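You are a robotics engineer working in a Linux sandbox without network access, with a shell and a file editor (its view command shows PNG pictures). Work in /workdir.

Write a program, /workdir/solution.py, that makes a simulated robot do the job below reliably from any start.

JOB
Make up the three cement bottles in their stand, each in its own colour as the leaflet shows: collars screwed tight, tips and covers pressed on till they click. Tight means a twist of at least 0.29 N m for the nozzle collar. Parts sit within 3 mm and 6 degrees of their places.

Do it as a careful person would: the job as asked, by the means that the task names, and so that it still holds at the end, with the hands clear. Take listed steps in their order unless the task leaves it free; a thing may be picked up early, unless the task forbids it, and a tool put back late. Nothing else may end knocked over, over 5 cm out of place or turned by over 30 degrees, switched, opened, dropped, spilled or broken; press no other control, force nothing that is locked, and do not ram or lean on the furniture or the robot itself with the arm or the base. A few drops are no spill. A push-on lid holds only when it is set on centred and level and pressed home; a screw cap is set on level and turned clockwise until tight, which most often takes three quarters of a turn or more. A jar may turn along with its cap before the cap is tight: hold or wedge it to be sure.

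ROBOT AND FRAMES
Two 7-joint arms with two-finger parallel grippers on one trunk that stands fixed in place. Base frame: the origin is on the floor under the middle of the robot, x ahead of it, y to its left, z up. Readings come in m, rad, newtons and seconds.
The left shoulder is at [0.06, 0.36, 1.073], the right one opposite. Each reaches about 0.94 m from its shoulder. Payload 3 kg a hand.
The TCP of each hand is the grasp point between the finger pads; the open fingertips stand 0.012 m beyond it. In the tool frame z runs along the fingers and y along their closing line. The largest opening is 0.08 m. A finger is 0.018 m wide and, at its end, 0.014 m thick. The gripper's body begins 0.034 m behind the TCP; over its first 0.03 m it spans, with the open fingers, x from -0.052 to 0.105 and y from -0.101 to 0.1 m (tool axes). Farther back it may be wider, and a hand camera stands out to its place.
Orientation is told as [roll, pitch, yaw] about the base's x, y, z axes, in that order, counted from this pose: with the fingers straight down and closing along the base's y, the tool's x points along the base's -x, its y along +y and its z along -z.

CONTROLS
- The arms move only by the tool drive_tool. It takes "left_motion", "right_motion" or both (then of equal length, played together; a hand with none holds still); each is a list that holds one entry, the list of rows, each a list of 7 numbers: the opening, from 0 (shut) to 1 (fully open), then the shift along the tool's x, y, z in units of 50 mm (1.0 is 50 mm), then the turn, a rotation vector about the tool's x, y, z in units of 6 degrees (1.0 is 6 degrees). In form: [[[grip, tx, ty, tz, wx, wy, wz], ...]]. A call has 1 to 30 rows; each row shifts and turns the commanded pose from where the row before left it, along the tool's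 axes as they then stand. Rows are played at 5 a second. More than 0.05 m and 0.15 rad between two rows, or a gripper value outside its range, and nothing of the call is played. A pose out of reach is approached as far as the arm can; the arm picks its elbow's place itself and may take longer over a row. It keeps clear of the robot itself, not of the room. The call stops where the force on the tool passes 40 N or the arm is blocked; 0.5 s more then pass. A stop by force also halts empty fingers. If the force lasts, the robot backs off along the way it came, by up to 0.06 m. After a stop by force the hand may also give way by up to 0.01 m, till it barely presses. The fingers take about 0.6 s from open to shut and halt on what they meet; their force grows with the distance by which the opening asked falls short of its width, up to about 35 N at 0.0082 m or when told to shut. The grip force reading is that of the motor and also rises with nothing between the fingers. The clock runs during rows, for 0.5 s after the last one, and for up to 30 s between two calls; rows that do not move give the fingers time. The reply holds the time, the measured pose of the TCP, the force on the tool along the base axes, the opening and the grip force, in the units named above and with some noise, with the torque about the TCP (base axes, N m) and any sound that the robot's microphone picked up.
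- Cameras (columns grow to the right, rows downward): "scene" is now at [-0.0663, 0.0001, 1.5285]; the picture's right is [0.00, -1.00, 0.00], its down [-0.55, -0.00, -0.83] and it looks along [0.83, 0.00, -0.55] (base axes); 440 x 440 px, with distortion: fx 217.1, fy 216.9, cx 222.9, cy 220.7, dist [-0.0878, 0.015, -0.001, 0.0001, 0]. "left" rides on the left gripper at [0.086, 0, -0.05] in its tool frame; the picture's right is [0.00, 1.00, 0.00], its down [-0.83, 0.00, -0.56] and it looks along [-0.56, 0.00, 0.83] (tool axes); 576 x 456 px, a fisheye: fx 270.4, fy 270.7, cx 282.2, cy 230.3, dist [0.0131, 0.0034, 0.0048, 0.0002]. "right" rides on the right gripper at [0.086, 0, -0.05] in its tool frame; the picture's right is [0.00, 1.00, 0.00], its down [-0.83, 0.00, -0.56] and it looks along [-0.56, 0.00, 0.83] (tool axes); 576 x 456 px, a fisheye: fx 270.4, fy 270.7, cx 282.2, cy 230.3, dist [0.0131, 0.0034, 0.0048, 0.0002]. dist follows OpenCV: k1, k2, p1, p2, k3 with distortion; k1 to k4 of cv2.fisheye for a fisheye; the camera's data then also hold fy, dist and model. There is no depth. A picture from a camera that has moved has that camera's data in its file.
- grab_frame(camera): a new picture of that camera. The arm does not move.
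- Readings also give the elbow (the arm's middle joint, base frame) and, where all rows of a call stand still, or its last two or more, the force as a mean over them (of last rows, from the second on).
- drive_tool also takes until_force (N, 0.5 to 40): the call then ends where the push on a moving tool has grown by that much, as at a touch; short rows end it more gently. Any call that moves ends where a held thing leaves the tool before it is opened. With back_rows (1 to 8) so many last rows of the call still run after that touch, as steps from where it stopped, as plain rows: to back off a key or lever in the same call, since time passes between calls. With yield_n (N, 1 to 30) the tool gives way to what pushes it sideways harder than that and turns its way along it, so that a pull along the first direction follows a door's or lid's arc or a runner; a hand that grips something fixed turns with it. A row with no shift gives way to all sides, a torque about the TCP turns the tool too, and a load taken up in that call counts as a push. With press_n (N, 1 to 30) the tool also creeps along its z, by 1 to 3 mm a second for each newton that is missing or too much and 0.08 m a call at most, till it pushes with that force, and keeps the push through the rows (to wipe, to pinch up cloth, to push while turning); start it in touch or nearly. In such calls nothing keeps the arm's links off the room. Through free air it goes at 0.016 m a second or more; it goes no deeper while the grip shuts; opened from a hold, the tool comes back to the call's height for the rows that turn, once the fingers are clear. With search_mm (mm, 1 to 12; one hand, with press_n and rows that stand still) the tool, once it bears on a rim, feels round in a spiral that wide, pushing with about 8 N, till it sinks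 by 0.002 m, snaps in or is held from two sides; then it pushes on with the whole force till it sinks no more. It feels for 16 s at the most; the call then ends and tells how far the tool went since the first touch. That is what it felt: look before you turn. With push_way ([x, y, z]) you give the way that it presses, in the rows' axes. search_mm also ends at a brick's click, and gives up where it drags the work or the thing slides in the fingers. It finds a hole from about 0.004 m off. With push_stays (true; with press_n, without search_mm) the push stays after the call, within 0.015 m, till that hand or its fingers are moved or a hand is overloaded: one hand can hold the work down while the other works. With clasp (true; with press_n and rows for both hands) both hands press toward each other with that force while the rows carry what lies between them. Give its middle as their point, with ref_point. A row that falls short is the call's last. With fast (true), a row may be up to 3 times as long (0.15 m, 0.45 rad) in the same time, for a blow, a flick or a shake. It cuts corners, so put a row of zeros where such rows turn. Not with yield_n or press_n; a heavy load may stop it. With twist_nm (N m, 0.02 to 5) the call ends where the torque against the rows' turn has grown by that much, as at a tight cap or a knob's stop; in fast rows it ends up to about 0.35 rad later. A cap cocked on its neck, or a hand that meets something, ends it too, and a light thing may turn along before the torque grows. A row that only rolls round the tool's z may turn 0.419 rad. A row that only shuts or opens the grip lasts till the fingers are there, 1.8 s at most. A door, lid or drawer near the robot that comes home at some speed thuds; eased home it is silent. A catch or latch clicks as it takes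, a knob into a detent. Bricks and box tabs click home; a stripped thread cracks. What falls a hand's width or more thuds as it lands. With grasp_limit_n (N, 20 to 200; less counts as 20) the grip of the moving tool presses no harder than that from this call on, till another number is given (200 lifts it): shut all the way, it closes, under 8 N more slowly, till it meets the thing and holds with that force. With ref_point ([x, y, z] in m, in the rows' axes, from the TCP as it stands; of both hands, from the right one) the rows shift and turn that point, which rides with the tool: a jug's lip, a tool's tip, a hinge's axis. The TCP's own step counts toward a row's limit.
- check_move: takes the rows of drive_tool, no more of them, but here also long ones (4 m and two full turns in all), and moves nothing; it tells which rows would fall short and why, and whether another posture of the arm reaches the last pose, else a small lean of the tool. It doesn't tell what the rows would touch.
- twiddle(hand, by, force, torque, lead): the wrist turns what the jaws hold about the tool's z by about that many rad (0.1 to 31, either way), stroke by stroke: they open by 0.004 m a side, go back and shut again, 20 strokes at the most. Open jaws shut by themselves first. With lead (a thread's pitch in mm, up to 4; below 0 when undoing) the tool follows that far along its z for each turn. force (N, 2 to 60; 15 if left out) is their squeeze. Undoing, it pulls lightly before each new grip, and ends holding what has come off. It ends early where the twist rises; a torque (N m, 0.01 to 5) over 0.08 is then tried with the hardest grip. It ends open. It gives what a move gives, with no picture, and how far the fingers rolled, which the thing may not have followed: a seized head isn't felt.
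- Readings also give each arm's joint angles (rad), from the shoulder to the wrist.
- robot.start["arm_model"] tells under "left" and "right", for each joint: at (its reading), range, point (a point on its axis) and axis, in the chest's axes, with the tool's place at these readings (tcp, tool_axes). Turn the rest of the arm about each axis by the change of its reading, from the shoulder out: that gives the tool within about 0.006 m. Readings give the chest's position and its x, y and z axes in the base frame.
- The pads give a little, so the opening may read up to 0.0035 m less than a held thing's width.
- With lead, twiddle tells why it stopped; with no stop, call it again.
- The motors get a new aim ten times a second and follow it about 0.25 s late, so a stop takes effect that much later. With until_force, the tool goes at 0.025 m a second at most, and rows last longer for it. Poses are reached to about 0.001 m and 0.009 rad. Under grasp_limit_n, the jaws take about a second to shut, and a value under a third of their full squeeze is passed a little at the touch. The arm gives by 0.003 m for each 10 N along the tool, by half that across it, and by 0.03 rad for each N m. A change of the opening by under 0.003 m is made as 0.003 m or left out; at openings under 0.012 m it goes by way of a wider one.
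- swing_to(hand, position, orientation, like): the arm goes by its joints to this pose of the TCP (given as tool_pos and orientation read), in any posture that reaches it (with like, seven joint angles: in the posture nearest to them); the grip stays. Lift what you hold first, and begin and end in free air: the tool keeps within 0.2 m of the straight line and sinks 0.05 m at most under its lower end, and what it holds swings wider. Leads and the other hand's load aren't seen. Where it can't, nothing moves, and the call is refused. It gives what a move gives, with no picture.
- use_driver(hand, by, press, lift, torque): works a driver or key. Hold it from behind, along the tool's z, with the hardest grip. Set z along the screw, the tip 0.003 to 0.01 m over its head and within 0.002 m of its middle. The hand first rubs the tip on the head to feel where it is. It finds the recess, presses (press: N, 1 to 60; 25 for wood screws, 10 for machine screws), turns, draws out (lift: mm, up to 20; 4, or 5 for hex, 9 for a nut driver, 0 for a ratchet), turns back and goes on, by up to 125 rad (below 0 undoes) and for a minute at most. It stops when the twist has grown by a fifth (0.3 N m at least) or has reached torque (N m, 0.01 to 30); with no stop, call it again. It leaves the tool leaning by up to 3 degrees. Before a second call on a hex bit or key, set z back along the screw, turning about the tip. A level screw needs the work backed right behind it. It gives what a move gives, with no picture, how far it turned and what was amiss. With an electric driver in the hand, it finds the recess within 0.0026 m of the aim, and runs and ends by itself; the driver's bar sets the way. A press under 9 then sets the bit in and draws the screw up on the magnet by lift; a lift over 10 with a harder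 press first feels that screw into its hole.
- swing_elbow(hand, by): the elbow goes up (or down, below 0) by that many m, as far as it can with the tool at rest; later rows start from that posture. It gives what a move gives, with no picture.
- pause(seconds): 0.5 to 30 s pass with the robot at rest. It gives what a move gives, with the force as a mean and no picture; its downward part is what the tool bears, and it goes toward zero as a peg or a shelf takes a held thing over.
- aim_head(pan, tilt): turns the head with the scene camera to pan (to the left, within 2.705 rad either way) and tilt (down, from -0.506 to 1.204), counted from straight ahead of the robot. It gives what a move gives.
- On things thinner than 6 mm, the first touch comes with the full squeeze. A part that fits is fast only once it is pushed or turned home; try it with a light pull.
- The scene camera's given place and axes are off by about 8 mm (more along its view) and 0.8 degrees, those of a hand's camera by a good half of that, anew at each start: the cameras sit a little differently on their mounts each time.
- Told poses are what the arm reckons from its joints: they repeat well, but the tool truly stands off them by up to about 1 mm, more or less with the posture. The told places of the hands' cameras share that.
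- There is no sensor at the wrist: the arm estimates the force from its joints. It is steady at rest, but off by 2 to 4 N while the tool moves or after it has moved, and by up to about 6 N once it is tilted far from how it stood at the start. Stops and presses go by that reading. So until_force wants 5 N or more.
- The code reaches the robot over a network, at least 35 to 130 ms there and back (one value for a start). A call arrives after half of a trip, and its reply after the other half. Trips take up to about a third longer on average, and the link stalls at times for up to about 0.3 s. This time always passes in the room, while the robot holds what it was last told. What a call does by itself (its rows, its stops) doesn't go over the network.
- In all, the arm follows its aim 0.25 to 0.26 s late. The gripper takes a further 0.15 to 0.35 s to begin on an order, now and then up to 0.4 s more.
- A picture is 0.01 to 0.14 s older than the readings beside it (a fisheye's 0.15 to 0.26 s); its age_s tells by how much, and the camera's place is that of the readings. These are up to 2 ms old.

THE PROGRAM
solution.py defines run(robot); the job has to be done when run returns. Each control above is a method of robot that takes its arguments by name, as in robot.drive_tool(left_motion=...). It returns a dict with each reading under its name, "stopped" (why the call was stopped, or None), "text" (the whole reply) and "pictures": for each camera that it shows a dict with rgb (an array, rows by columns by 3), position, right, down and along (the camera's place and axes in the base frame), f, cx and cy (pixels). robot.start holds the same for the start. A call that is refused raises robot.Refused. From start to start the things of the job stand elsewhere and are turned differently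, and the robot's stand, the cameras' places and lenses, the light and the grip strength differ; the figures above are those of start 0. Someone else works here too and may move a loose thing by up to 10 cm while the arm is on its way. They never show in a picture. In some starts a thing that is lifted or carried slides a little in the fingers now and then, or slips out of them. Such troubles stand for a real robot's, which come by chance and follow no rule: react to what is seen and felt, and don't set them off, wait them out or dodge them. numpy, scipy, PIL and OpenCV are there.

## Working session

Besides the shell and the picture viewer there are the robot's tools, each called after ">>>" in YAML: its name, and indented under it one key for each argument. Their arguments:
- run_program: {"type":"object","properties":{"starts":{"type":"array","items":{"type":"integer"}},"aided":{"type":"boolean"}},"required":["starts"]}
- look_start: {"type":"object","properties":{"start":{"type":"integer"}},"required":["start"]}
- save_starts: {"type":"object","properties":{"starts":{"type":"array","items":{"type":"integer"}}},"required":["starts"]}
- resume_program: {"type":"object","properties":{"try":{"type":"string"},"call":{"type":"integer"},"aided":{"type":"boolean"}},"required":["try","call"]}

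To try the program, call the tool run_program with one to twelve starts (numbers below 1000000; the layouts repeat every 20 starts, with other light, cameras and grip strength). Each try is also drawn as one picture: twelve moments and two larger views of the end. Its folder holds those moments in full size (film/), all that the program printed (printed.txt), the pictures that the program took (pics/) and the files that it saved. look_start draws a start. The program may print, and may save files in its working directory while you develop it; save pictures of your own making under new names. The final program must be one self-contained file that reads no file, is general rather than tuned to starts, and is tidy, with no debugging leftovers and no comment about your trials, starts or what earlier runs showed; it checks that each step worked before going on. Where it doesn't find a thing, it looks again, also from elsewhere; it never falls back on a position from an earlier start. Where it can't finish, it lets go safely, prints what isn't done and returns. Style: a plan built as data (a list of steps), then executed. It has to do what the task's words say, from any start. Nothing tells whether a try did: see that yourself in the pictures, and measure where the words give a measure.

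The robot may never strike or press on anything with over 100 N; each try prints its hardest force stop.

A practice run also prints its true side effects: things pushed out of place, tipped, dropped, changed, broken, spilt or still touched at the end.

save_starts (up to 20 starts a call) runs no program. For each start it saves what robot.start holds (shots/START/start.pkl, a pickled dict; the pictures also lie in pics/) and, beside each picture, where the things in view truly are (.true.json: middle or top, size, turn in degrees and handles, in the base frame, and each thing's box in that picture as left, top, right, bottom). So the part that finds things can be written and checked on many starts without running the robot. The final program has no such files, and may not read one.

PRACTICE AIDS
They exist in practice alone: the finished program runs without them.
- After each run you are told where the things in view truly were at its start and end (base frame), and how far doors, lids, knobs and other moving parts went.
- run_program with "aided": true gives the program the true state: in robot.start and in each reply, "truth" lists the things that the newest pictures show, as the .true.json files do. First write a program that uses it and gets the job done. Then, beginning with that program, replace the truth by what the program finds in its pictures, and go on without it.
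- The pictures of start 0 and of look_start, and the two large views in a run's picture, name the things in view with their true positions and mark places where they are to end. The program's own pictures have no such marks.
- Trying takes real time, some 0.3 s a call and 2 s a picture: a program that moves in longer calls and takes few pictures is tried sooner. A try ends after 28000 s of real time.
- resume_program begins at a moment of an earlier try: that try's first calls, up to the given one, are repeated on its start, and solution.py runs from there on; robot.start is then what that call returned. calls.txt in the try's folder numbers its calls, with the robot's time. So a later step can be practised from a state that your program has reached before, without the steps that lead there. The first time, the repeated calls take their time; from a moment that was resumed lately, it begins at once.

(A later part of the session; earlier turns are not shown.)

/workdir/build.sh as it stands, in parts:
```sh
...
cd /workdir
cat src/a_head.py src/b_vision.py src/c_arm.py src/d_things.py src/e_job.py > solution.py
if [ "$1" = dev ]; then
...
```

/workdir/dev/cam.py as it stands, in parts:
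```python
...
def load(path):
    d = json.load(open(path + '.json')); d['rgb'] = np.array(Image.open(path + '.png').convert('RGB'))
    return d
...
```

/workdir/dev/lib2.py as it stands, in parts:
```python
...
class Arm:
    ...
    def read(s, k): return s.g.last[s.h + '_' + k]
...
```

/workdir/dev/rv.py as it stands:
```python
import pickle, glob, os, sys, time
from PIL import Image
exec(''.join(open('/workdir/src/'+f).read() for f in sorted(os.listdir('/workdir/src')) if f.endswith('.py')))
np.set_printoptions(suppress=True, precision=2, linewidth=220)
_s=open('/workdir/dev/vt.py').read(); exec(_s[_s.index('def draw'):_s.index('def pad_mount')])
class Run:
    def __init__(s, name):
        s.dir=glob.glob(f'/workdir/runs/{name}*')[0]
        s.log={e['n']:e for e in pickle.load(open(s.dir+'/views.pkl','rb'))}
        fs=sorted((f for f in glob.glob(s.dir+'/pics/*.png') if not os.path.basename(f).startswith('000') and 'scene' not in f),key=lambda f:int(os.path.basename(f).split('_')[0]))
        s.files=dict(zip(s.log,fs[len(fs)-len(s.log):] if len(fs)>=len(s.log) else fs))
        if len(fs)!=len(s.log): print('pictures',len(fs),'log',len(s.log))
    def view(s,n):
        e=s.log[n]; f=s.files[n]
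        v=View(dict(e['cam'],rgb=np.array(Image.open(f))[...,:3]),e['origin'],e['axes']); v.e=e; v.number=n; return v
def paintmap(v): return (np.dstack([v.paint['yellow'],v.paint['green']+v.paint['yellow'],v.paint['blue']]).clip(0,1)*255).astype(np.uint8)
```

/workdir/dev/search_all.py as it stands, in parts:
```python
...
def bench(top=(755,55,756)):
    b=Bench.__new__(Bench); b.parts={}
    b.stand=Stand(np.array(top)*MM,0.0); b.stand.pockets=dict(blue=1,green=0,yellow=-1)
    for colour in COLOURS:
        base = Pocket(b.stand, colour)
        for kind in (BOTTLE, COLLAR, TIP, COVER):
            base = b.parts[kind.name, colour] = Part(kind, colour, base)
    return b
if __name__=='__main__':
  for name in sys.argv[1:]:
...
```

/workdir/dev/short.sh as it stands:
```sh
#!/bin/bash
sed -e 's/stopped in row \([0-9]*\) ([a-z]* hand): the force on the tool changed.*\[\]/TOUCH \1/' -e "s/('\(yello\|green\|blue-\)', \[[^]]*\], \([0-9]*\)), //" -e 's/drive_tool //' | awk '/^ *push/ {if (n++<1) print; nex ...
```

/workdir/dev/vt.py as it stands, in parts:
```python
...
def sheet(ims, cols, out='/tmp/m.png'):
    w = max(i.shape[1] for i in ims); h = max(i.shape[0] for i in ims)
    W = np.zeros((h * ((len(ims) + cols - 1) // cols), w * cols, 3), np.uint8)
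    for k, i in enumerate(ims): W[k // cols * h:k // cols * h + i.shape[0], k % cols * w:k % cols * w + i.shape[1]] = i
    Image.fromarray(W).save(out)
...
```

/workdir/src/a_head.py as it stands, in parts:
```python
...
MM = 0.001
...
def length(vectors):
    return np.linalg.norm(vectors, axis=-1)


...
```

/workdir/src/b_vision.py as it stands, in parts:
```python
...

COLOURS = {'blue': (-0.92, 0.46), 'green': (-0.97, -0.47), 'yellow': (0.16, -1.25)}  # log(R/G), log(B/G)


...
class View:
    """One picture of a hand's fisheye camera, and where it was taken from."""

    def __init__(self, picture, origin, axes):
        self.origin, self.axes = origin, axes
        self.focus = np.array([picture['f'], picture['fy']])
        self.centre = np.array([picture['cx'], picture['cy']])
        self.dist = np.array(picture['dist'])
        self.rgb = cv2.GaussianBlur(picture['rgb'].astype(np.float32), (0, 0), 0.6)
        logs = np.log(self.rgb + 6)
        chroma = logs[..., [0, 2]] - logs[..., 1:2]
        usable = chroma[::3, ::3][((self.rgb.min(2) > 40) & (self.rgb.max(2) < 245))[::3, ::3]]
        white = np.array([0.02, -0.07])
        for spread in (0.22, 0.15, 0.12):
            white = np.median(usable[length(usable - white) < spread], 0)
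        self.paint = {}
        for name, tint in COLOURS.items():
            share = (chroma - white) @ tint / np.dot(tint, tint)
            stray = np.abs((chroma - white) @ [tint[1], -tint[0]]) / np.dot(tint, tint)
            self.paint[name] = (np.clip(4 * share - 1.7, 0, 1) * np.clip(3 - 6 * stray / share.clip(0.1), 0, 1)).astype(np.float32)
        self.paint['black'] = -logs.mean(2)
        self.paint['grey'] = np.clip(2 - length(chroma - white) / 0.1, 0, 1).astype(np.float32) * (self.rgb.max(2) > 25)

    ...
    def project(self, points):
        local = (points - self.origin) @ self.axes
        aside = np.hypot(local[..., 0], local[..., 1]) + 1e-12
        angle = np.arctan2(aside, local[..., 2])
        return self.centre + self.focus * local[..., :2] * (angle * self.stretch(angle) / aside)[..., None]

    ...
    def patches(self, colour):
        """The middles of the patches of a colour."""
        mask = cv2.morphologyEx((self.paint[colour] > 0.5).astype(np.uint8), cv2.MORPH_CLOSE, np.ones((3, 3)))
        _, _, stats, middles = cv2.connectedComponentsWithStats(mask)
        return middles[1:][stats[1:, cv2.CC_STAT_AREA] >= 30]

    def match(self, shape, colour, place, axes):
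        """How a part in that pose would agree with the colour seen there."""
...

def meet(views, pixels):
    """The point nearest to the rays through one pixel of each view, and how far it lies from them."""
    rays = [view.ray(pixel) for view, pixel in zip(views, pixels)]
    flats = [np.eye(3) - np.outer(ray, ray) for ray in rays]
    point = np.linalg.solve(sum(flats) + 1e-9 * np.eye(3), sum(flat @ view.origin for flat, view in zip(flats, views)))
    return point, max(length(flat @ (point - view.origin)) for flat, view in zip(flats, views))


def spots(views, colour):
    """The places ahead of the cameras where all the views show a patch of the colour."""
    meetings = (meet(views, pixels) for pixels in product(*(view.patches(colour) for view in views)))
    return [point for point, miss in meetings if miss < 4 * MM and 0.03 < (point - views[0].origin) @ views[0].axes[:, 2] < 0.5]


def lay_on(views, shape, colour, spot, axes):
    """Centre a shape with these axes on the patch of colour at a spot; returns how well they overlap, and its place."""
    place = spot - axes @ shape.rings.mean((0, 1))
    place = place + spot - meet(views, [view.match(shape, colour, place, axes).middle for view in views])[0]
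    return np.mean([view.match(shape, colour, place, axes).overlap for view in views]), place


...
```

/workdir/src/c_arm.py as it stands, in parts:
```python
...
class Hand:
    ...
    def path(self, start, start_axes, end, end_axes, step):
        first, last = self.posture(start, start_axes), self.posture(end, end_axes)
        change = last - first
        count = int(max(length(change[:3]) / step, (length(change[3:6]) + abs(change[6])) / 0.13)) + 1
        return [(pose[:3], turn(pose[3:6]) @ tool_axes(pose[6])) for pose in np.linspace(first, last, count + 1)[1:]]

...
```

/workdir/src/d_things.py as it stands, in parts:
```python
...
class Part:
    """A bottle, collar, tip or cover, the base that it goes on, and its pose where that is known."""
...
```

```bash
cd /workdir; cat > dev/slides.py <<'E'
exec(open('/workdir/dev/rv.py').read())
NAMES = {'bottle': 'banded', 'collar': 'collar', 'tip': 'dispensing', 'cover': 'cover'}
for d in sorted(sum((glob.glob(f'/workdir/runs/{a}*') for a in sys.argv[1:]),[])):
    try: log=pickle.load(open(d+'/views.pkl','rb'))
    except Exception: continue
    prev=None
    for e in log:
        if not e['load']: prev=None; continue
        name=e['load'][0]
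        c=[t for t in e['truth'] if NAMES[name.split()[1]] in t['name']]
        if not c: continue
        t=min(c,key=lambda t:length(np.array(t['centre'])-e['place']))
        loc=(np.array(t['centre'])-e['place'])@e['tool']/MM
        if prev is not None and prev[0]==name and length(loc-prev[1])>2.0:
            print(os.path.basename(d),e['n'],name,'tool d',(loc-prev[1]).round(1),'world',(e['tool']@(loc-prev[1])).round(1),'tilt',prev[2],t['tilt'],'w',round(prev[3]*1e3,1),round(e['width']*1e3,1))
        prev=(name,loc,t['tilt'],e['width'])
E
python3 dev/slides.py 028 029 030; python3 - <<'E'
import pickle
l=pickle.load(open('/workdir/runs/030_start9/views.pkl','rb')); print(l[60]['truth'][:3])
E
```

```text
028_start5 74 blue bottle tool d [ 2.7 -0.2 -0.2] world [-2.7  0.5  0.2] tilt 0 10 w 41.3 41.3
029_start5 311 yellow tip tool d [0.7 0.3 2.1] world [ 0.1  0.3 -2.2] tilt 0 0 w 10.9 10.9
030_start10 966 green tip tool d [0.3 0.5 2. ] world [ 0.2  0.7 -2. ] tilt 0 1 w 10.9 10.9
030_start11 1181 yellow tip tool d [ 8.7 -0.2 -1. ] world [-7.2 -4.3 -2.4] tilt 2 58 w 10.7 10.7
030_start12 894 green tip tool d [ 0.6 -0.2  2.7] world [ 0.5  0.1 -2.7] tilt 0 0 w 11.0 10.9
030_start16 1072 yellow tip tool d [ 7.2 -0.8 -2.4] world [-6.1 -4.5 -0.4] tilt 3 48 w 10.8 10.8
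030_start16 1116 yellow tip tool d [-362.5  215.3  105. ] world [113.6 416.8  46.4] tilt 48 0 w 10.8 32.9
030_start16 1119 yellow tip tool d [ 0.5 50.8 -0.4] world [-36.3  35.6   0.4] tilt 0 0 w 32.9 32.9
030_start16 1127 yellow tip tool d [  0.5 -24.6 -10. ] world [ 14.3 -20.5   8.9] tilt 0 0 w 32.9 32.9
030_start17 993 blue tip tool d [ 2.8 -0.9 -0.3] world [-1.9 -2.1 -0.8] tilt 1 21 w 11.1 10.9
030_start17 1037 blue tip tool d [ -2.6 -23.8  46.9] world [ 31.4  -2.5 -42.2] tilt 21 0 w 10.8 31.8
030_start17 1040 blue tip tool d [-0.1 49.8 -0.3] world [-35.2  35.2   0.2] tilt 0 0 w 31.8 31.8
030_start17 1045 blue tip tool d [  0.2 -25.1 -11.5] world [ 14.5 -21.1  10.4] tilt 0 0 w 31.8 31.8
030_start18 1131 yellow tip tool d [10.4 -0.4 -0.4] world [-8.3 -5.1 -3.7] tilt 3 69 w 10.9 11.2
[{'name': 'blue-banded bottle', 'centre': [0.756, 0.131, 0.772], 'size': [0.042, 0.042, 0.076], 'yaw': -96.0, 'tilt': 0, 'foot_top_z': [0.734, 0.81]}, {'name': 'green-banded bottle', 'centre': [0.756, 0.055, 0.772], 'size': [0.042, 0.042, 0.076], 'yaw': -90.0, 'tilt': 0, 'foot_top_z': [0.734, 0.81]}, {'name': 'yellow-banded bottle', 'centre': [0.756, -0.02, 0.772], 'size': [0.042, 0.042, 0.076], 'yaw': -121.0, 'tilt': 0, 'foot_top_z': [0.734, 0.81]}]
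```

```bash
cd /workdir; echo 17; sed -n 198,213p runs/030_start17/printed.txt | sed -e "s/('\(yello\|green\|blue-\)', \[[^]]*\], \([0-9]*\)), //" | cut -c1-170; echo 9;  sed -n 168,181p runs/030_start9/printed.txt | dev/short.sh;  sed -n 209,220p runs/030_start9/printed.txt | dev/short.sh; sed -n 236,250p runs/030_start9/printed.txt | dev/short.sh; echo 10; sed -n 181,196p runs/030_start10/printed.txt | dev/short.sh; echo 11; sed -n 352,363p runs/030_start11/printed.txt | dev/short.sh
```

```text
17
      push 7 at [-0.9 -0.4 -1.3] F [-2.1  1.3  7.6] [('nozzl', [0.756, 0.129, 0.815], 0), ('dispe', [0.755, 0.129, 0.847], 0)]
      push 10 at [-0.6 -0.4 -1.3] F [-2.6  0.8 10.2] [('nozzl', [0.757, 0.129, 0.815], 0), ('dispe', [0.755, 0.129, 0.846], 0)]
      push 12 at [-0.6 -0.1 -1.4] F [-1.2  0.7 15.1] [('nozzl', [0.757, 0.129, 0.815], 0), ('dispe', [0.755, 0.129, 0.846], 0)]
      push 14 at [-0.4  0.4 -1.6] F [-1.7  0.4 17.2] [('nozzl', [0.757, 0.129, 0.815], 0), ('dispe', [0.755, 0.129, 0.846], 0)]
      push 17 at [-0.3  0.  -1.8] F [-2.3  1.  21.3] [('nozzl', [0.757, 0.129, 0.815], 0), ('dispe', [0.755, 0.129, 0.846], 2)]
      push 20 at [-0.1 -0.5 -5.2] F [-3.  -1.6 19.5] [('nozzl', [0.757, 0.131, 0.815], 1), ('dispe', [0.753, 0.125, 0.842], 26)]
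      push 22 at [-0.3 -0.4 -5.4] F [-2.8 -1.9 22. ] [('nozzl', [0.757, 0.131, 0.815], 0), ('dispe', [0.753, 0.125, 0.842], 26)]
      push 24 at [ 0.1 -0.4 -5.4] F [-3.4 -2.3 26.1] [('nozzl', [0.757, 0.131, 0.815], 1), ('dispe', [0.753, 0.125, 0.842], 26)]
      push 27 at [ 0.  -0.4 -5.4] F [-2.6 -1.9 29.1] [('nozzl', [0.757, 0.131, 0.815], 0), ('dispe', [0.753, 0.125, 0.842], 26)]
      push 7 at [ 0.4 -0.4 -3.2] F [-1.5 -0.7  5.9] [('nozzl', [0.756, 0.131, 0.815], 1), ('dispe', [0.752, 0.126, 0.843], 23)]
      push 10 at [ 0.6 -0.2 -3.5] F [-1.5 -1.1  9.7] [('nozzl', [0.757, 0.131, 0.815], 1), ('dispe', [0.752, 0.127, 0.843], 23)]
      push 12 at [ 0.3 -0.4 -3.7] F [-2.  -1.7 10.5] [('nozzl', [0.756, 0.131, 0.815], 1), ('dispe', [0.752, 0.126, 0.843], 23)]
      push 14 at [ 0.4  0.2 -4.1] F [-2.3 -0.9 13.4] [('nozzl', [0.757, 0.131, 0.815], 1), ('dispe', [0.752, 0.127, 0.842], 23)]
      push 17 at [ 0.6  0.  -4.3] F [-2.6 -0.8 15.5] [('nozzl', [0.757, 0.131, 0.815], 0), ('dispe', [0.752, 0.127, 0.842], 23)]
      push 20 at [ 0.5  0.1 -4.4] F [-3.  -1.4 19.3] [('nozzl', [0.757, 0.131, 0.815], 1), ('dispe', [0.752, 0.127, 0.842], 24)]
      push 22 at [ 0.5  0.2 -4.5] F [-3.2 -2.  21.8] [('nozzl', [0.757, 0.131, 0.815], 1), ('dispe', [0.752, 0.127, 0.842], 24)]
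9
   #791 yellow bottle ok [757.5 -19.1 734. ] moved 0.3 m 0.61 sh 0.88 err [-0.3  0.9 -0. ] tilt 1.2/0 yaw -126.0
== #791 t=1011 real 1804 cpu 57: press the blue tip on
   grasp blue tip right cost 0.21 yaw 90 lean 23 cam -0.39 goal 0 cpu 0.3
   #804 blue tip ok [ 750.3 -234.2  735.3] moved 1.9 m 0.84 sh 0.83 err [ 0.3  0.4 -0.3] tilt 1.4/0 yaw -90.0
   grasp blue tip right cost 0.14 yaw 90 lean 23 cam -0.39 goal 0 cpu 0.4
   #820 load True d [-0.1 -0.  -1.8] rot [ 0.2  0.1 -0.1] m 0.33 sh 0.59 w 10.9 | prior err [ 0.4  0.8 -1.6] tilt 1.8/0 yaw -90.0 | fit err [0.3 0.2 0.1] tilt 1.7/0 yaw -90.0
   #827 blue collar ok [757.1 131.4 799.5] moved 1.4 m 0.96 sh 0.94 err [ 0.2  0.4 -0.8] tilt 0.3/0 yaw 172.0
   #827 load True d [0.1 0.1 1.5] rot [-0.8  0.1  0.3] m 0.44 sh 0.79 w 10.9 | prior err [-0.2  0.7 -0.3] tilt 0.5/1 yaw -150.0 | fit err [ 0.3  0.8 -1.7] tilt 1.1/1 yaw -150.0
   #834 load True d [ 0.3  0.  -1.8] rot [ 0.5  0.2 -0.2] m 0.55 sh 0.76 w 10.9 | prior err [ 0.2  0.3 -1.4] tilt 0.4/2 yaw -150.0 | fit err [-0.6  0.1  0.2] tilt 0.7/2 yaw -150.0
   #843 load True d [1.6 0.  0.6] rot [-0.2 -0.   0.1] m 0.42 sh 0.76 w 10.9 | prior err [-0.7  0.2 -0.1] tilt 0.2/1 yaw -150.0 | fit err [-1.7 -0.5 -1.3] tilt 0.4/1 yaw -150.0
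   #849 load True d [-1.4 -0.1 -0.7] rot [ 0.3  0.1 -0.1] m 0.59 sh 0.75 w 10.9 | prior err [-1.8 -0.4 -0.8] tilt 0.2/2 yaw -150.0 | fit err [-0.9  0.1  0.4] tilt 0.6/2 yaw -150.0
press the blue tip on: the blue tip keeps shifting in the fingers
== #850 t=1083 real 1938 cpu 61: back off
== #851 t=1085 real 1941 cpu 61: press the blue tip on
== #953 t=1195 real 2157 cpu 68: press the yellow tip on
   grasp yellow tip right cost 0.18 yaw 75 lean 23 cam -0.39 goal 0 cpu 1.0
   #961 yellow tip ok [ 750.6 -183.9  735.3] moved 1.8 m 0.88 sh 0.94 err [ 0.4  0.9 -0.3] tilt 1.1/0 yaw -90.0
   grasp yellow tip right cost 0.11 yaw 75 lean 23 cam -0.39 goal 0 cpu 1.1
   #975 load False d [-0.7  0.   0.4] rot [ 0.   0.4 -0. ] m 0.69 sh 0.92 w 10.9 | prior err [-0.1  1.  -0.7] tilt 0.9/0 yaw -90.0 | fit err [ 0.1  1.9 -0.8] tilt 0.4/0 yaw -90.0
   #976 stopped in row 5 (right hand): the held thing left the tool; the commanded pose is now the []
press the yellow tip on: the yellow tip is not between the fingers
== #976 t=1224 real 2227 cpu 71: back off
== #978 t=1226 real 2231 cpu 71: press the yellow tip on
   #985 search cpu 0.5
      found yellow tip [ 750.2 -197.2  741.9] iou 0.77 err [-2.4  0.3  1.9] tilt 90.0/110 yaw 14.0
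press the yellow tip on: no hand can get at the yellow tip
   grasp blue cover right cost 0.09 yaw 45 lean 23 cam -0.39 goal 0 cpu 0.4
   #995 blue cover ok [ 680.6 -284.8  735.4] moved 2.2 m 0.96 sh 0.93 err [ 0.6  0.3 -0.6] tilt 0.3/0 yaw -90.0
   grasp blue cover right cost 0.07 yaw 45 lean 23 cam -0.39 goal 0 cpu 0.4
   #1008 load False d [-0.2 -0.  -0.1] rot [ 0.6  0.2 -0.2] m 0.44 sh 0.78 w 12.6 | prior err [ 0.6  0.6 -0.2] tilt 0.4/0 yaw -90.0 | fit err [0.6 0.8 0. ] tilt 0.9/0 yaw -90.0
   #1009 stopped in row 6 (right hand): the held thing left the tool; the commanded pose is now the ['heard: thud']
press the blue cover on: the blue cover is not between the fingers
== #1009 t=1269 real 2305 cpu 76: back off
== #1011 t=1272 real 2308 cpu 76: press the blue cover on
   #1019 search cpu 0.1
      found blue cover [ 679.1 -285.6  737.8] iou 0.90 err [-0.9 -0.6  1.8] tilt 0.0/0 yaw -84.0
   grasp blue cover right cost 0.09 yaw 45 lean 23 cam -0.39 goal 0 cpu 0.5
   #1027 blue cover ok [ 680.4 -284.9  735.7] moved 2.5 m 0.92 sh 0.91 err [ 0.4  0.2 -0.3] tilt 0.4/0 yaw -84.0
   grasp blue cover right cost 0.07 yaw 45 lean 23 cam -0.39 goal 0 cpu 0.4
   #1042 load False d [-0.9  0.1  0.4] rot [ 0.2  0.1 -0.1] m 0.36 sh 0.75 w 12.3 | prior err [-0.7  0.2 -0.3] tilt 0.1/0 yaw -84.0 | fit err [-0.1  1.  -0.3] tilt 0.3/0 yaw -84.0
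   #1049 blue tip ok [756.7 130.2 824.2] moved 0.4 m 0.86 sh 0.93 err [-1.  -0.7 -0.4] tilt 1.1/1 yaw -151.0
10
   #842 blue tip ok [ 750.3 -234.9  735.6] moved 1.9 m 0.88 sh 0.81 err [ 0.2 -0.1  0. ] tilt 0.5/0 yaw -90.0
   grasp blue tip right cost 0.14 yaw 90 lean 23 cam -0.39 goal 0 cpu 0.6
   #860 load False d [-0.2  0.1 -0.1] rot [ 0.4 -0.1 -0.2] m 0.33 sh 0.51 w 10.9 | prior err [ 0.  -0.5 -0.7] tilt 0.6/0 yaw -90.0 | fit err [-0.2 -0.3 -0.5] tilt 0.6/0 yaw -90.0
   #861 stopped in row 5 (right hand): the held thing left the tool; the commanded pose is now the []
press the blue tip on: the blue tip is not between the fingers
== #861 t=1064 real 1915 cpu 59: back off
== #863 t=1066 real 1918 cpu 59: press the blue tip on
   #871 search cpu 0.3
      found blue tip [ 750.6 -236.3  735.7] iou 0.81 err [-0.4 -1.3  0.1] tilt 0.0/0 yaw -79.0
   grasp blue tip right cost 0.21 yaw 90 lean 23 cam -0.39 goal 0 cpu 0.5
   #879 blue tip ok [ 751.2 -234.8  735.6] moved 1.6 m 0.92 sh 0.79 err [ 0.2 -0.1 -0. ] tilt 0.8/0 yaw -79.0
   grasp blue tip right cost 0.14 yaw 90 lean 23 cam -0.39 goal 0 cpu 0.4
   #894 load False d [ 0.4  0.1 -0.6] rot [ 0.3 -0.  -0.1] m 0.33 sh 0.53 w 10.9 | prior err [ 0.2  0.1 -0. ] tilt 0.8/0 yaw -91.0 | fit err [ 0.1 -0.4  0.4] tilt 0.9/0 yaw -91.0
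   #901 blue collar ok [757.7 130.8 799.7] moved 1.3 m 0.97 sh 0.93 err [ 0.6 -0.2 -0.5] tilt 0.5/0 yaw -142.0
   #901 load True d [1.9 0.2 0.2] rot [-0. -0.  0.] m 0.40 sh 0.77 w 10.9 | prior err [ 0.6  0.3 -0.3] tilt 0.2/1 yaw -150.0 | fit err [-0.9 -0.4 -1.3] tilt 0.1/1 yaw -150.0
   #910 load True d [-1.  -0.1 -1.2] rot [ 0.1  0.  -0. ] m 0.47 sh 0.74 w 10.9 | prior err [-0.5 -0.6 -1.9] tilt 0.1/1 yaw -151.0 | fit err [-0.1 -0.4 -0.4] tilt 0.2/1 yaw -151.0
11
   grasp blue cover right cost 0.09 yaw 45 lean 23 cam -0.39 goal 0 cpu 0.4
   #1281 blue cover ok [ 680.9 -283.4  735.1] moved 3.4 m 0.89 sh 0.84 err [ 0.8  1.7 -0.9] tilt 0.4/0 yaw -90.0
   grasp blue cover right cost 0.07 yaw 45 lean 23 cam -0.39 goal 0 cpu 0.4
   #1297 stopped in row 6 (right hand): the held thing left the tool; the commanded pose is now the []
press the blue cover on: the blue cover is not between the fingers
== #1297 t=1545 real 3207 cpu 80: back off
== #1299 t=1547 real 3210 cpu 80: press the blue cover on
   #1307 search cpu 0.1
      not found blue cover [([0.72, -0.258, 0.734], 90, 166.0), ([0.68, -0.235, 0.75], 0, -90.0), ([0.68, -0.185, 0.75], 0, -90.0)]
   #1313 search cpu 0.2
      found blue cover [752.4  99.  776.4] iou 0.74 err [ 61.7 293.   26.4] tilt 90.0/0 yaw -90.0
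press the blue cover on: no hand can get at the blue cover
```

```bash
cd /workdir; cat > /tmp/p.py <<'E'
import re,glob,ast,sys
import numpy as np
for kind,key in (('tip','dispe'),('cover','tip c')):
  print(kind)
  for d in sorted(glob.glob('/workdir/runs/030*')):
    step=None; seq=[]; 
    for l in open(d+'/printed.txt'):
        if l.startswith('=='): step=l; continue
        if step and f'{kind} on' in step:
            m=re.match(r'\s+push (\d+) at \[(.*?)\] F \[(.*?)\] (.*)',l)
            if m:
                at=[float(x) for x in m[2].split()]; F=[float(x) for x in m[3].split()]; tr=ast.literal_eval(m[4])
                t={a:(np.array(b),c) for a,b,c in tr}
                base='nozzl' if kind=='tip' else 'dispe'
                rel=(t[key][0]-t[base][0])*1e3 if key in t and base in t else None
                if m[1]=='7': seq=[step.split()[-3][0]+d[-2:], 'rel',None if rel is None else rel.round().astype(int).tolist()]
                seq.append(f'{at[2]:.1f}/{F[2]:.0f}')
            elif 'heard: snap' in l:
                if int(d.split('start')[1])<14: print('  ',*seq,'SNAP')
                seq=[]
E
python3 /tmp/p.py
```

```text
tip
   b10 rel [0, 0, 30] -1.2/10 -2.4/12 -3.0/14 SNAP
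   g10 rel [0, 0, 29] -1.9/11 -2.3/14 SNAP
   y10 rel [0, 0, 29] -2.2/9 -3.0/12 -3.7/14 SNAP
   b11 rel [0, 0, 30] -2.0/8 -3.0/10 -3.7/12 -4.3/14 SNAP
   g11 rel [0, 1, 30] -1.7/8 -2.9/10 -3.8/13 SNAP
   b12 rel [0, 1, 30] -1.9/6 -3.2/8 -3.7/10 SNAP
   g12 rel [0, 0, 30] -1.2/6 -2.4/8 -3.1/10 SNAP
   y12 rel [0, 0, 30] -1.6/7 -3.0/8 -3.7/9 SNAP
   b13 rel [0, 0, 30] -2.2/8 -3.6/10 -4.0/12 SNAP
   g13 rel [0, 0, 29] -2.1/11 -2.9/13 SNAP
   y13 rel [0, 0, 30] -1.8/9 -3.1/10 -3.7/13 SNAP
   bt8 rel [0, 0, 30] -1.4/8 -2.6/8 -3.1/10 -3.9/12 SNAP
   gt8 rel [0, 0, 30] -1.8/6 -2.9/8 -3.7/10 SNAP
   yt8 rel [1, 0, 29] -2.3/7 -2.9/9 -3.7/12 SNAP
   bt9 rel [0, 0, 30] -0.8/7 -2.2/9 -2.7/12 SNAP
   gt9 rel [0, 0, 30] -1.9/9 -2.8/10 -3.4/12 SNAP
cover
   b10 rel [0, 0, 10] -4.0/6 -4.1/8 -4.3/11 -4.7/14 SNAP
   g10 rel [0, 0, 10] -4.2/7 -4.2/11 -4.4/14 -4.6/16 SNAP
   y10 rel [-1, 0, 10] -4.2/3 -4.5/7 -4.7/10 -5.0/13 SNAP
   g11 rel [0, -1, 10] -3.5/5 -3.6/7 -3.9/12 SNAP
   b12 rel [0, 0, 10] -4.3/3 -4.5/5 -4.7/8 -4.9/11 SNAP
   g12 rel [-1, 0, 10] -3.9/5 -4.0/8 -4.1/10 -4.3/13 SNAP
   y12 rel [0, 0, 10] -4.1/6 -4.3/9 -4.4/12 SNAP
   b13 rel [0, 0, 10] -3.9/4 -4.1/7 -4.4/10 -4.5/12 SNAP
   g13 rel [0, -1, 9] -3.7/4 -4.1/7 -4.3/10 -4.5/12 SNAP
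   bt8 rel [0, -1, 10] -4.0/4 -4.2/7 -4.1/10 -4.3/13 SNAP
   gt8 rel [0, 0, 10] -4.2/4 -4.3/7 -4.6/11 -4.9/13 SNAP
   yt8 rel [0, 1, 10] -3.4/5 -3.7/9 -3.9/12 SNAP
   bt9 rel [1, 0, 9] -4.3/6 -4.7/9 -4.8/12 -5.0/15 SNAP
   gt9 rel [0, 1, 10] -4.1/7 -4.3/10 -4.6/15 -4.5/17 SNAP
```

```bash
cd /workdir; ls shots | head -3; ls dev; python3 - <<'E'
import pickle,glob,numpy as np
np.set_printoptions(precision=3,suppress=True)
s=pickle.load(open(glob.glob('/workdir/shots/*/start.pkl')[0],'rb'))
m=s['arm_model']
for side in ('left','right'):
    print(side,[k for k in m[side]] if isinstance(m[side],dict) else type(m[side]))
    for k,v in m[side].items():
        if isinstance(v,list) and isinstance(v[0],dict):
            for j in v: print('  ',j)
        else: print('  ',k,v)
E
```

```text
0
1
10
addon.py
ba.pkl
ba.py
cam.py
kin.py
lib0.py
lib1.py
lib2.py
mont.py
one_colour.py
pad1.py
pad2.py
pad3.py
part1.py
part2.py
part3.py
rv.py
search_all.py
short.sh
slides.py
vt.py
left ['at', 'range', 'point', 'axis', 'slides', 'tcp', 'tool_axes']
   at [0.22201, 0.03979, 0.11746, 2.06298, -0.00524, 1.03917, 0.34016]
   range [[-2.86234, 2.86234], [-1.72788, 1.72788], [-2.86234, 2.86234], [0.10472, 3.03687], [-2.86234, 2.86234], [-0.57596, 3.12414], [-3.64774, 2.07694]]
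   point [[0.06, 0.36, 0.0], [0.06, 0.36, 0.0], [0.0723, 0.3572, 0.3158], [0.15, 0.3298, 0.3125], [0.5013, 0.2051, 0.1889], [0.5013, 0.2051, 0.1889], [0.5842, 0.1755, 0.0819]]
   axis [[0.0, 0.0, -1.0], [0.2202, 0.9754, 0.0], [-0.0388, 0.0088, -0.9992], [0.333, 0.9429, -0.0047], [-0.812, 0.2893, 0.5069], [0.3356, 0.942, -0.0001], [0.0, 0.0001, 1.0]]
   slides [False, False, False, False, False, False, False]
   tcp [0.5842, 0.1755, -0.0181]
   tool_axes [[-1.0, 0.002, 0.0], [0.002, 1.0, -0.0001], [0.0, -0.0001, -1.0]]
right ['at', 'range', 'point', 'axis', 'slides', 'tcp', 'tool_axes']
   at [0.09425, 0.07243, 0.07016, 2.06298, -0.00698, 1.00566, 0.1679]
   range [[-2.86234, 2.86234], [-1.72788, 1.72788], [-2.86234, 2.86234], [0.10472, 3.03687], [-2.86234, 2.86234], [-0.57596, 3.12414], [-3.64774, 2.07694]]
   point [[0.06, -0.36, 0.0], [0.06, -0.36, 0.0], [0.0828, -0.3578, 0.3152], [0.164, -0.3444, 0.3092], [0.5274, -0.2834, 0.1734], [0.5274, -0.2834, 0.1734], [0.6143, -0.2688, 0.0665]]
   axis [[0.0, 0.0, 1.0], [-0.0941, 0.9956, 0.0], [0.0721, 0.0068, 0.9974], [-0.1635, 0.9865, 0.0051], [0.833, 0.1408, -0.535], [-0.1672, 0.9859, -0.0009], [0.0007, -0.0008, -1.0]]
   slides [False, False, False, False, False, False, False]
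   tcp [0.6144, -0.2689, -0.0335]
   tool_axes [[-1.0, 0.0, -0.0007], [0.0, 1.0, -0.0008], [0.0007, -0.0008, -1.0]]
```

```bash
cd /workdir; cat > /tmp/a.py <<'E'
exec(open('/workdir/dev/rv.py').read())
ims=[]
for name,ns in (('030_start9',(985,)),('030_start11',(1307,1313))):
    r=Run(name); al=sorted(r.log)
    for n in ns:
        i=al.index(n)
        for k in (al[i-1],n): ims.append(r.view(k).rgb.astype(np.uint8)[60:400,60:520])
sheet(ims,2)
E
python3 /tmp/a.py
```

```text
(no output)
```

View /tmp/m.png

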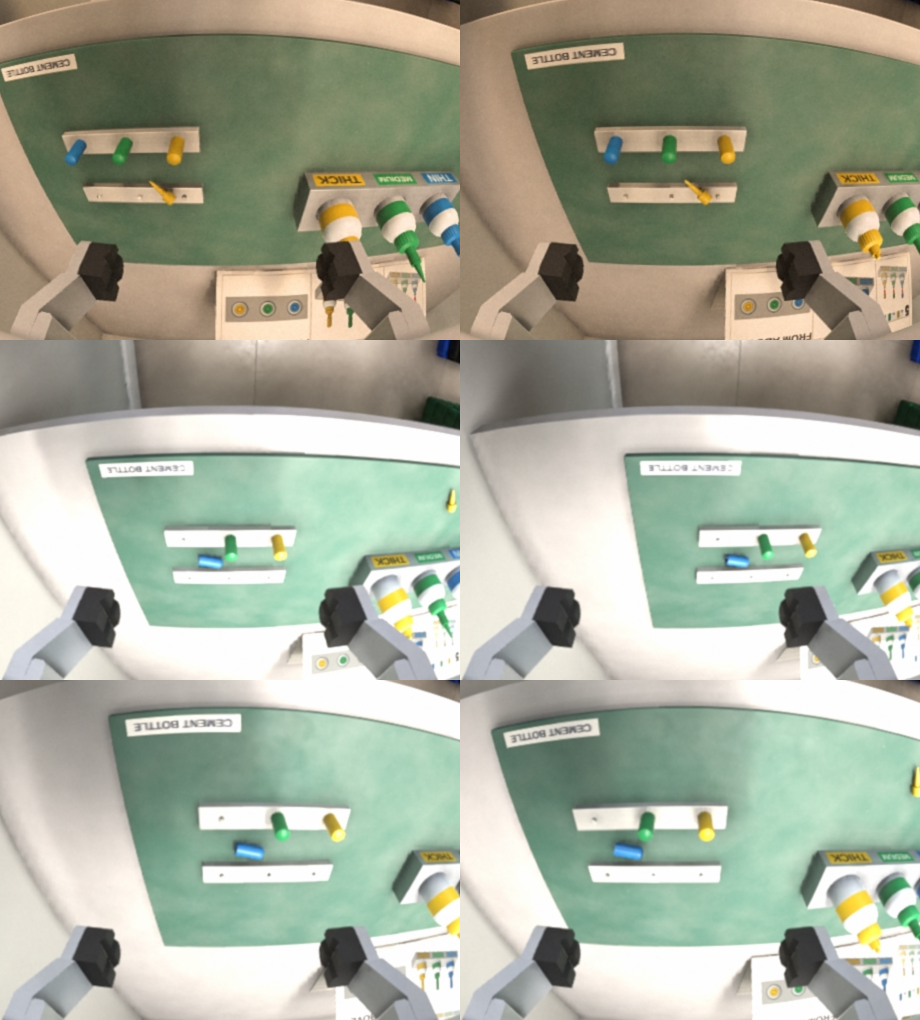

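```bash
cd /workdir; cat > /tmp/a.py <<'E'
exec(open('/workdir/dev/search_all.py').read().replace("__name__=='__main__'","0"))
r=Run('030_start11'); al=sorted(r.log); b=bench((758,54,756))
ims=[]
for n in (1307,1313):
    views=[r.view(al[al.index(n)-1]),r.view(n)]
    for s in spots(views,'blue'):
        p=b.parts['cover','blue']
        res=[lay_on(views,p.shape,'blue',s,a) for a in Part.POSES]
        print(n,s/MM,np.array([x[0] for x in res]))
    for v in views:
        c=v.project(np.array([0.72,-0.258,0.734])).astype(int)
        for im in (v.rgb.astype(np.uint8),paintmap(v)): ims.append(cv2.resize(im[c[1]-30:c[1]+30,c[0]-40:c[0]+40],None,fx=3,fy=3,interpolation=cv2.INTER_NEAREST))
sheet(ims,4)
E
python3 /tmp/a.py; for x in "11 92 97" "16 94 99" "17 88 92" "18 22 32" "13 84 92"; do set -- $x; echo $1; sed -n $2,$3p runs/030_start$1/printed.txt | dev/short.sh | cut -c1-170; done
```

```text
1307 [ 717.05 -257.01  733.43] [0.31 0.32 0.36 0.48 0.51 0.52 0.53 0.49 0.4  0.34 0.32 0.36 0.48 0.52 0.51 0.53 0.49 0.41 0.34]
1307 [752.88 125.99 769.04] [0.29 0.59 0.52 0.43 0.36 0.49 0.58 0.65 0.68 0.69 0.61 0.52 0.44 0.37 0.48 0.57 0.66 0.68 0.68]
1307 [756.2  127.32 815.62] [0.55 0.33 0.34 0.36 0.37 0.38 0.34 0.32 0.29 0.31 0.31 0.33 0.36 0.37 0.38 0.34 0.31 0.32 0.31]
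1313 [ 716.53 -257.55  735.86] [0.38 0.36 0.43 0.55 0.66 0.69 0.63 0.52 0.41 0.35 0.37 0.43 0.55 0.65 0.68 0.64 0.52 0.41 0.35]
1313 [ 725.45 -259.52  731.31] [0.38 0.38 0.44 0.51 0.6  0.59 0.57 0.5  0.4  0.35 0.38 0.43 0.52 0.58 0.59 0.57 0.49 0.41 0.36]
1313 [ 581.72 -213.55  905.47] [0.06 0.08 0.08 0.08 0.07 0.06 0.05 0.05 0.05 0.05 0.05 0.06 0.07 0.08 0.07 0.07 0.07 0.08 0.08]
1313 [744.07 110.98 774.86] [0.3  0.67 0.57 0.46 0.37 0.46 0.59 0.7  0.74 0.71 0.67 0.57 0.46 0.37 0.45 0.6  0.7  0.73 0.72]
1313 [791.4  186.36 790.43] [0.52 0.5  0.51 0.49 0.45 0.5  0.52 0.5  0.48 0.48 0.49 0.5  0.49 0.44 0.49 0.56 0.54 0.51 0.49]
11
   #558 yellow collar ok [756.6 -21.2 801.7] moved 1.9 m 0.66 sh 0.86 err [-0.4 -0.3 -0.6] tilt 0.5/0 yaw 150.0
   #572 yellow collar ok [756.6 -21.4 800.1] moved 1.5 m 0.67 sh 0.86 err [-0.5 -0.4 -0.1] tilt 0.4/0 yaw -134.0
   #586 yellow collar ok [756.8 -21.2 800.3] moved 0.4 m 0.69 sh 0.86 err [-0.3 -0.1  0. ] tilt 0.4/0 yaw -55.0
== #587 t=749 real 1259 cpu 48: tighten the blue collar
   #597 blue bottle ok [756.8 129.7 733.7] moved 1.3 m 0.48 sh 0.63 err [-0.6  0.8 -0.3] tilt 0.6/0 yaw -94.0
tighten the blue collar: the left hand fell short of its aim
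16
   #577 yellow collar ok [756.9 -20.6 801.8] moved 2.2 m 0.64 sh 0.86 err [ 0.8  0.3 -0.4] tilt 0.2/0 yaw 139.0
   #591 yellow collar ok [757.4 -20.6 800.3] moved 1.6 m 0.62 sh 0.85 err [0.3 0.3 0.1] tilt 0.5/0 yaw -145.0
   #603 yellow collar ok [757.  -20.4 800.3] moved 0.4 m 0.64 sh 0.86 err [-0.   0.6  0.1] tilt 0.2/0 yaw -68.0
== #604 t=739 real 1258 cpu 52: tighten the blue collar
   #614 blue bottle ok [757.3 129.7 734.6] moved 1.4 m 0.49 sh 0.71 err [-0.2 -0.1  0.6] tilt 0.9/0 yaw -90.0
tighten the blue collar: the left hand fell short of its aim
17
   #500 TOUCH 5
   #509 yellow collar ok [754.7 -20.6 807.2] moved 0.8 m 0.96 sh 0.97 err [-0.1  0.4 -1. ] tilt 0.6/0 yaw -90.0
== #509 t=626 real 1069 cpu 46: screw the yellow collar down
   #518 yellow collar ok [754.5 -21.4 808. ] moved 1.1 m 0.94 sh 0.95 err [-0.6 -0.4 -0.3] tilt 0.3/0 yaw -90.0
screw the yellow collar down: the left hand fell short of its aim
18
   #64 stand ok [756.2  55.1 754.7] yaw 0.1 m 0.87 [([0.755, 0.055, 0.742], -90.0)]
   #64 load False d [-0.7  0.2 -0.2] rot [-0.3 -0.3 -0. ] m 0.68 sh 0.94 w 41.3 | prior err [-1.   0.5  0.5] tilt 0.1/1 yaw -105.0 | fit err [-0.5  0.4  0.6] tilt 0.5/1 y
   #73 load False d [-0.9  0.2  0.3] rot [-0.4  0.1 -0. ] m 0.68 sh 0.95 w 41.3 | prior err [-0.9  0.4  0.2] tilt 0.1/1 yaw -105.0 | fit err [-0.   0.1 -0.2] tilt 0.5/1 y
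   #74 TOUCH 6
   #81 TOUCH 6
   #84 TOUCH 5
   #91 TOUCH 6
   #94 TOUCH 5
   #101 TOUCH 6
   #106 TOUCH 6
stand the blue bottle in its pocket: the blue bottle finds no way on to the blue pocket
13
   grasp yellow collar right cost 0.15 yaw 15 lean 0 cam 0.00 goal 0 cpu 0.9
   #464 yellow collar ok [ 830.1 -245.4  728.2] moved 1.8 m 0.93 sh 0.97 err [ 0.  -0.4 -0. ] tilt 0.5/0 yaw -90.0
   grasp yellow collar right cost 0.10 yaw 15 lean 0 cam 0.00 goal 0 cpu 0.8
   #475 load True d [-1.6 -0.3  1.8] rot [0.7 0.1 0. ] m 0.64 sh 0.93 w 24.8 | prior err [ 0.5 -0.3 -0. ] tilt 0.5/0 yaw -90.0 | fit err [ 2.1 -0.  -1.8] tilt 0.6/0 yaw -
   #482 yellow bottle ok [757.  -21.4 735.1] moved 1.6 m 0.65 sh 0.77 err [ 0.3 -0.7  1.1] tilt 1.1/0 yaw -121.0
   #482 load False d [ 0.6 -0.  -0.7] rot [-0.1  0.  -0. ] m 0.58 sh 0.89 w 24.8 | prior err [ 1.8  0.6 -1.4] tilt 0.2/1 yaw -75.0 | fit err [ 1.4  0.3 -0.7] tilt 0.2/1 y
   #491 load False d [ 0.7 -0.1 -0.8] rot [-0.  0.  0.] m 0.51 sh 0.88 w 24.8 | prior err [ 1.7  0.6 -1.6] tilt 0.2/1 yaw -75.0 | fit err [ 1.1  0.2 -0.8] tilt 0.2/1 yaw 
   #501 yellow collar ok [754.  -22.2 809.3] moved 1.9 m 0.94 sh 0.93 err [ 0.2 -0.7 -0.1] tilt 7.5/8 yaw -75.0
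set the yellow collar on its bottle: the yellow collar sits 1.6 mm and 7 degrees off
```

View /tmp/m.png

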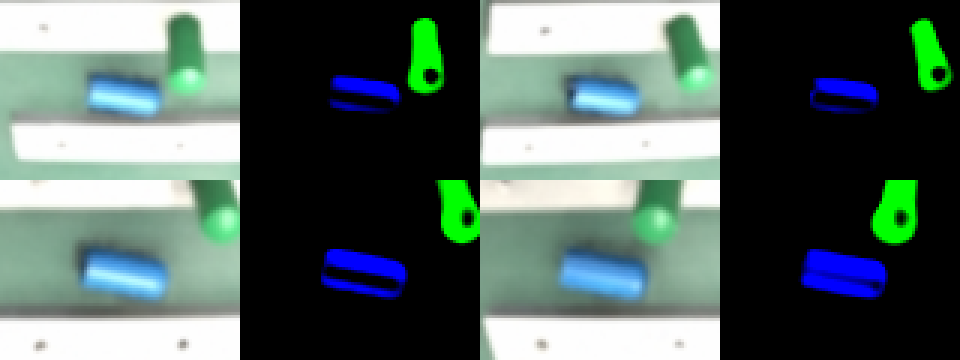

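```bash
cd /workdir; sed -n 600,612p runs/030_start11/calls.txt | cut -c1-220; echo; sed -n 519,526p runs/030_start17/calls.txt | cut -c1-220; grep -n "back off" runs/030_start11/printed.txt | head -1; grep -n "back off" runs/030_start17/printed.txt | head -1; ls runs/030_start11/pics | head -8; cat runs/030_start11/pics/$(ls runs/030_start11/pics | grep json | tail -1) | head -c 600
```

```text
600 770.0 s drive_tool
601 770.8 s drive_tool
602 771.7 s drive_tool
603 773.9 s drive_tool
604 774.7 s drive_tool
605 775.7 s drive_tool
606 776.5 s drive_tool
607 777.4 s drive_tool
608 778.2 s drive_tool
609 780.1 s drive_tool
610 782.8 s drive_tool
611 784.0 s drive_tool
612 785.0 s drive_tool

519 641.6 s drive_tool
520 642.4 s drive_tool
521 644.4 s drive_tool
522 645.2 s drive_tool
523 646.8 s drive_tool
524 647.6 s drive_tool
525 648.4 s drive_tool
526 649.5 s pause
98:== #612 t=785 real 1317 cpu 49: back off
93:== #522 t=645 real 1095 cpu 47: back off
000_left.json
000_left.png
000_right.json
000_right.png
000_scene.json
000_scene.png
003_left.json
003_left.png
{"position": [0.6693, 0.0039, 0.8618], "right": [-0.4994, 0.8664, 0.0019], "down": [0.4702, 0.2692, 0.8405], "along": [0.7277, 0.4206, -0.5418], "f": 270.4, "cx": 282.2, "cy": 230.3, "fy": 270.7, "dist": [0.0131, 0.0034, 0.0048, 0.0002], "model": "fisheye", "age_s": 0.205}
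```

```bash
cd /workdir; cat > /tmp/a.py <<'E'
exec(open('/workdir/dev/rv.py').read())
ims=[]
for name,n in (('030_start16',978),('030_start18',1021),('030_start11',1009),('030_start13',1175),('030_start14',1146),('030_start9',843)):
    r=Run(name); v=r.view(n); c=v.project(v.e['place']).astype(int)
    for im in (v.rgb.astype(np.uint8),paintmap(v)): ims.append(cv2.resize(im[c[1]-60:c[1]+60,c[0]-50:c[0]+50],None,fx=2.4,fy=2.4,interpolation=cv2.INTER_NEAREST))
sheet(ims[0::2]+ims[1::2],6)
E
python3 /tmp/a.py
```

```text
(no output)
```

View /tmp/m.png

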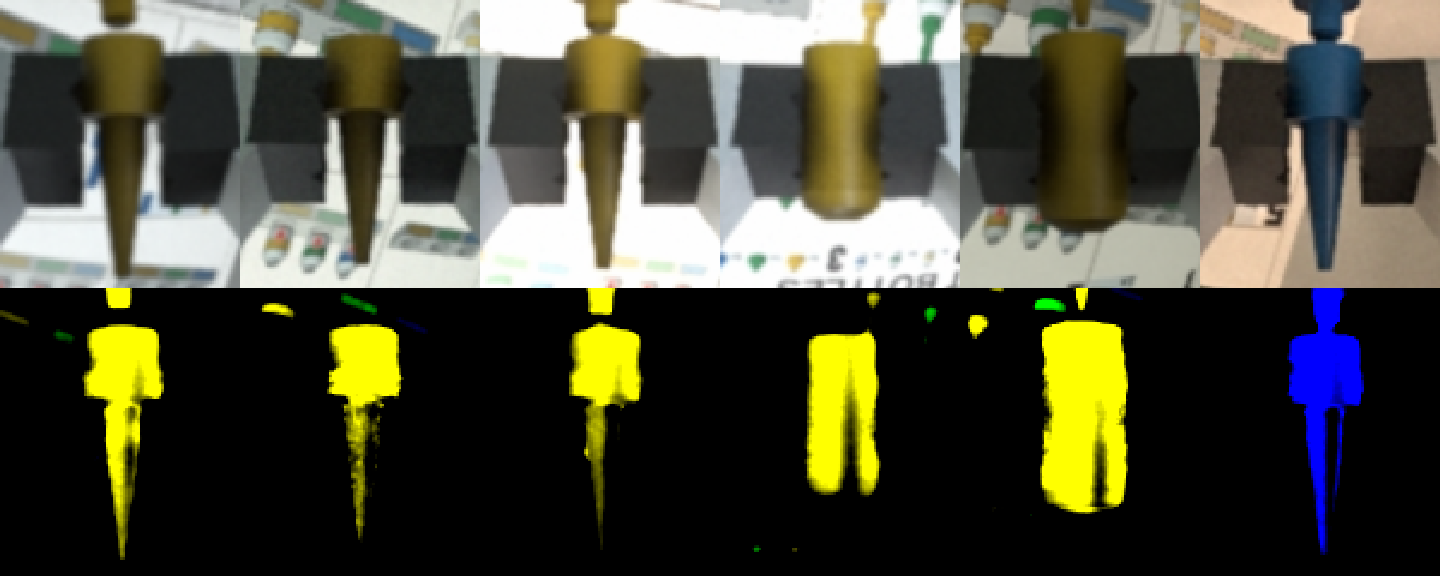

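```bash
cd /workdir; python3 - <<'E'
p='src/b_vision.py'; s=open(p).read()
s=s.replace("""COLOURS = {'blue': (-0.92, 0.46), 'green': (-0.97, -0.47), 'yellow': (0.16, -1.25)}  # log(R/G), log(B/G)
""","""# tint: log(R/G) and log(B/G) of the plastic; faintest: the share of it that still counts (the board is a pale green).
Colour = namedtuple('Colour', 'tint faintest')
COLOURS = {'blue': Colour((-0.92, 0.46), 0.27), 'green': Colour((-0.97, -0.47), 0.425), 'yellow': Colour((0.16, -1.25), 0.3)}
""")
s=s.replace("""        for name, tint in COLOURS.items():
""","""        for name, (tint, faintest) in COLOURS.items():
""")
s=s.replace("""            self.paint[name] = (np.clip(4 * share - 1.7, 0, 1) * np.clip(3 - 6 * stray / share.clip(0.1), 0, 1)).astype(np.float32)
""","""            paint = np.clip(4 * (share - faintest), 0, 1) * np.clip(3 - 6 * stray / share.clip(0.1), 0, 1)
            self.paint[name] = cv2.morphologyEx(paint.astype(np.float32), cv2.MORPH_CLOSE, self.GLINT)
""")
s=s.replace('''    """One picture of a hand's fisheye camera, and where it was taken from."""
''','''    """One picture of a hand's fisheye camera, and where it was taken from."""
    GLINT = cv2.getStructuringElement(cv2.MORPH_ELLIPSE, (7, 7))
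''')
s=s.replace("""        mask = cv2.morphologyEx((self.paint[colour] > 0.5).astype(np.uint8), cv2.MORPH_CLOSE, np.ones((3, 3)))
        _, _, stats, middles = cv2.connectedComponentsWithStats(mask)
""","""        _, _, stats, middles = cv2.connectedComponentsWithStats((self.paint[colour] > 0.5).astype(np.uint8))
""")
s=s.replace("matched\n\n\n\ndef meet","matched\n\n\ndef meet")
open(p,'w').write(s)
E
cat > /tmp/a.py <<'E'
exec(open('/workdir/dev/rv.py').read())
ims=[]
for name,n in (('030_start18',1021),('030_start11',1009),('030_start11',1307),('030_start9',985),('030_start9',843),('030_start13',21),('030_start14',21),('030_start17',21),('030_start19',21),('030_start10',21)):
    r=Run(name); n=min(r.log,key=lambda k:abs(k-n)); v=r.view(n)
    a=v.rgb.astype(np.uint8); p=paintmap(v)
    ims.append(cv2.resize(np.hstack([a,p]),None,fx=.55,fy=.55,interpolation=cv2.INTER_AREA))
sheet(ims,2)
E
python3 /tmp/a.py
```

```text
(no output)
```

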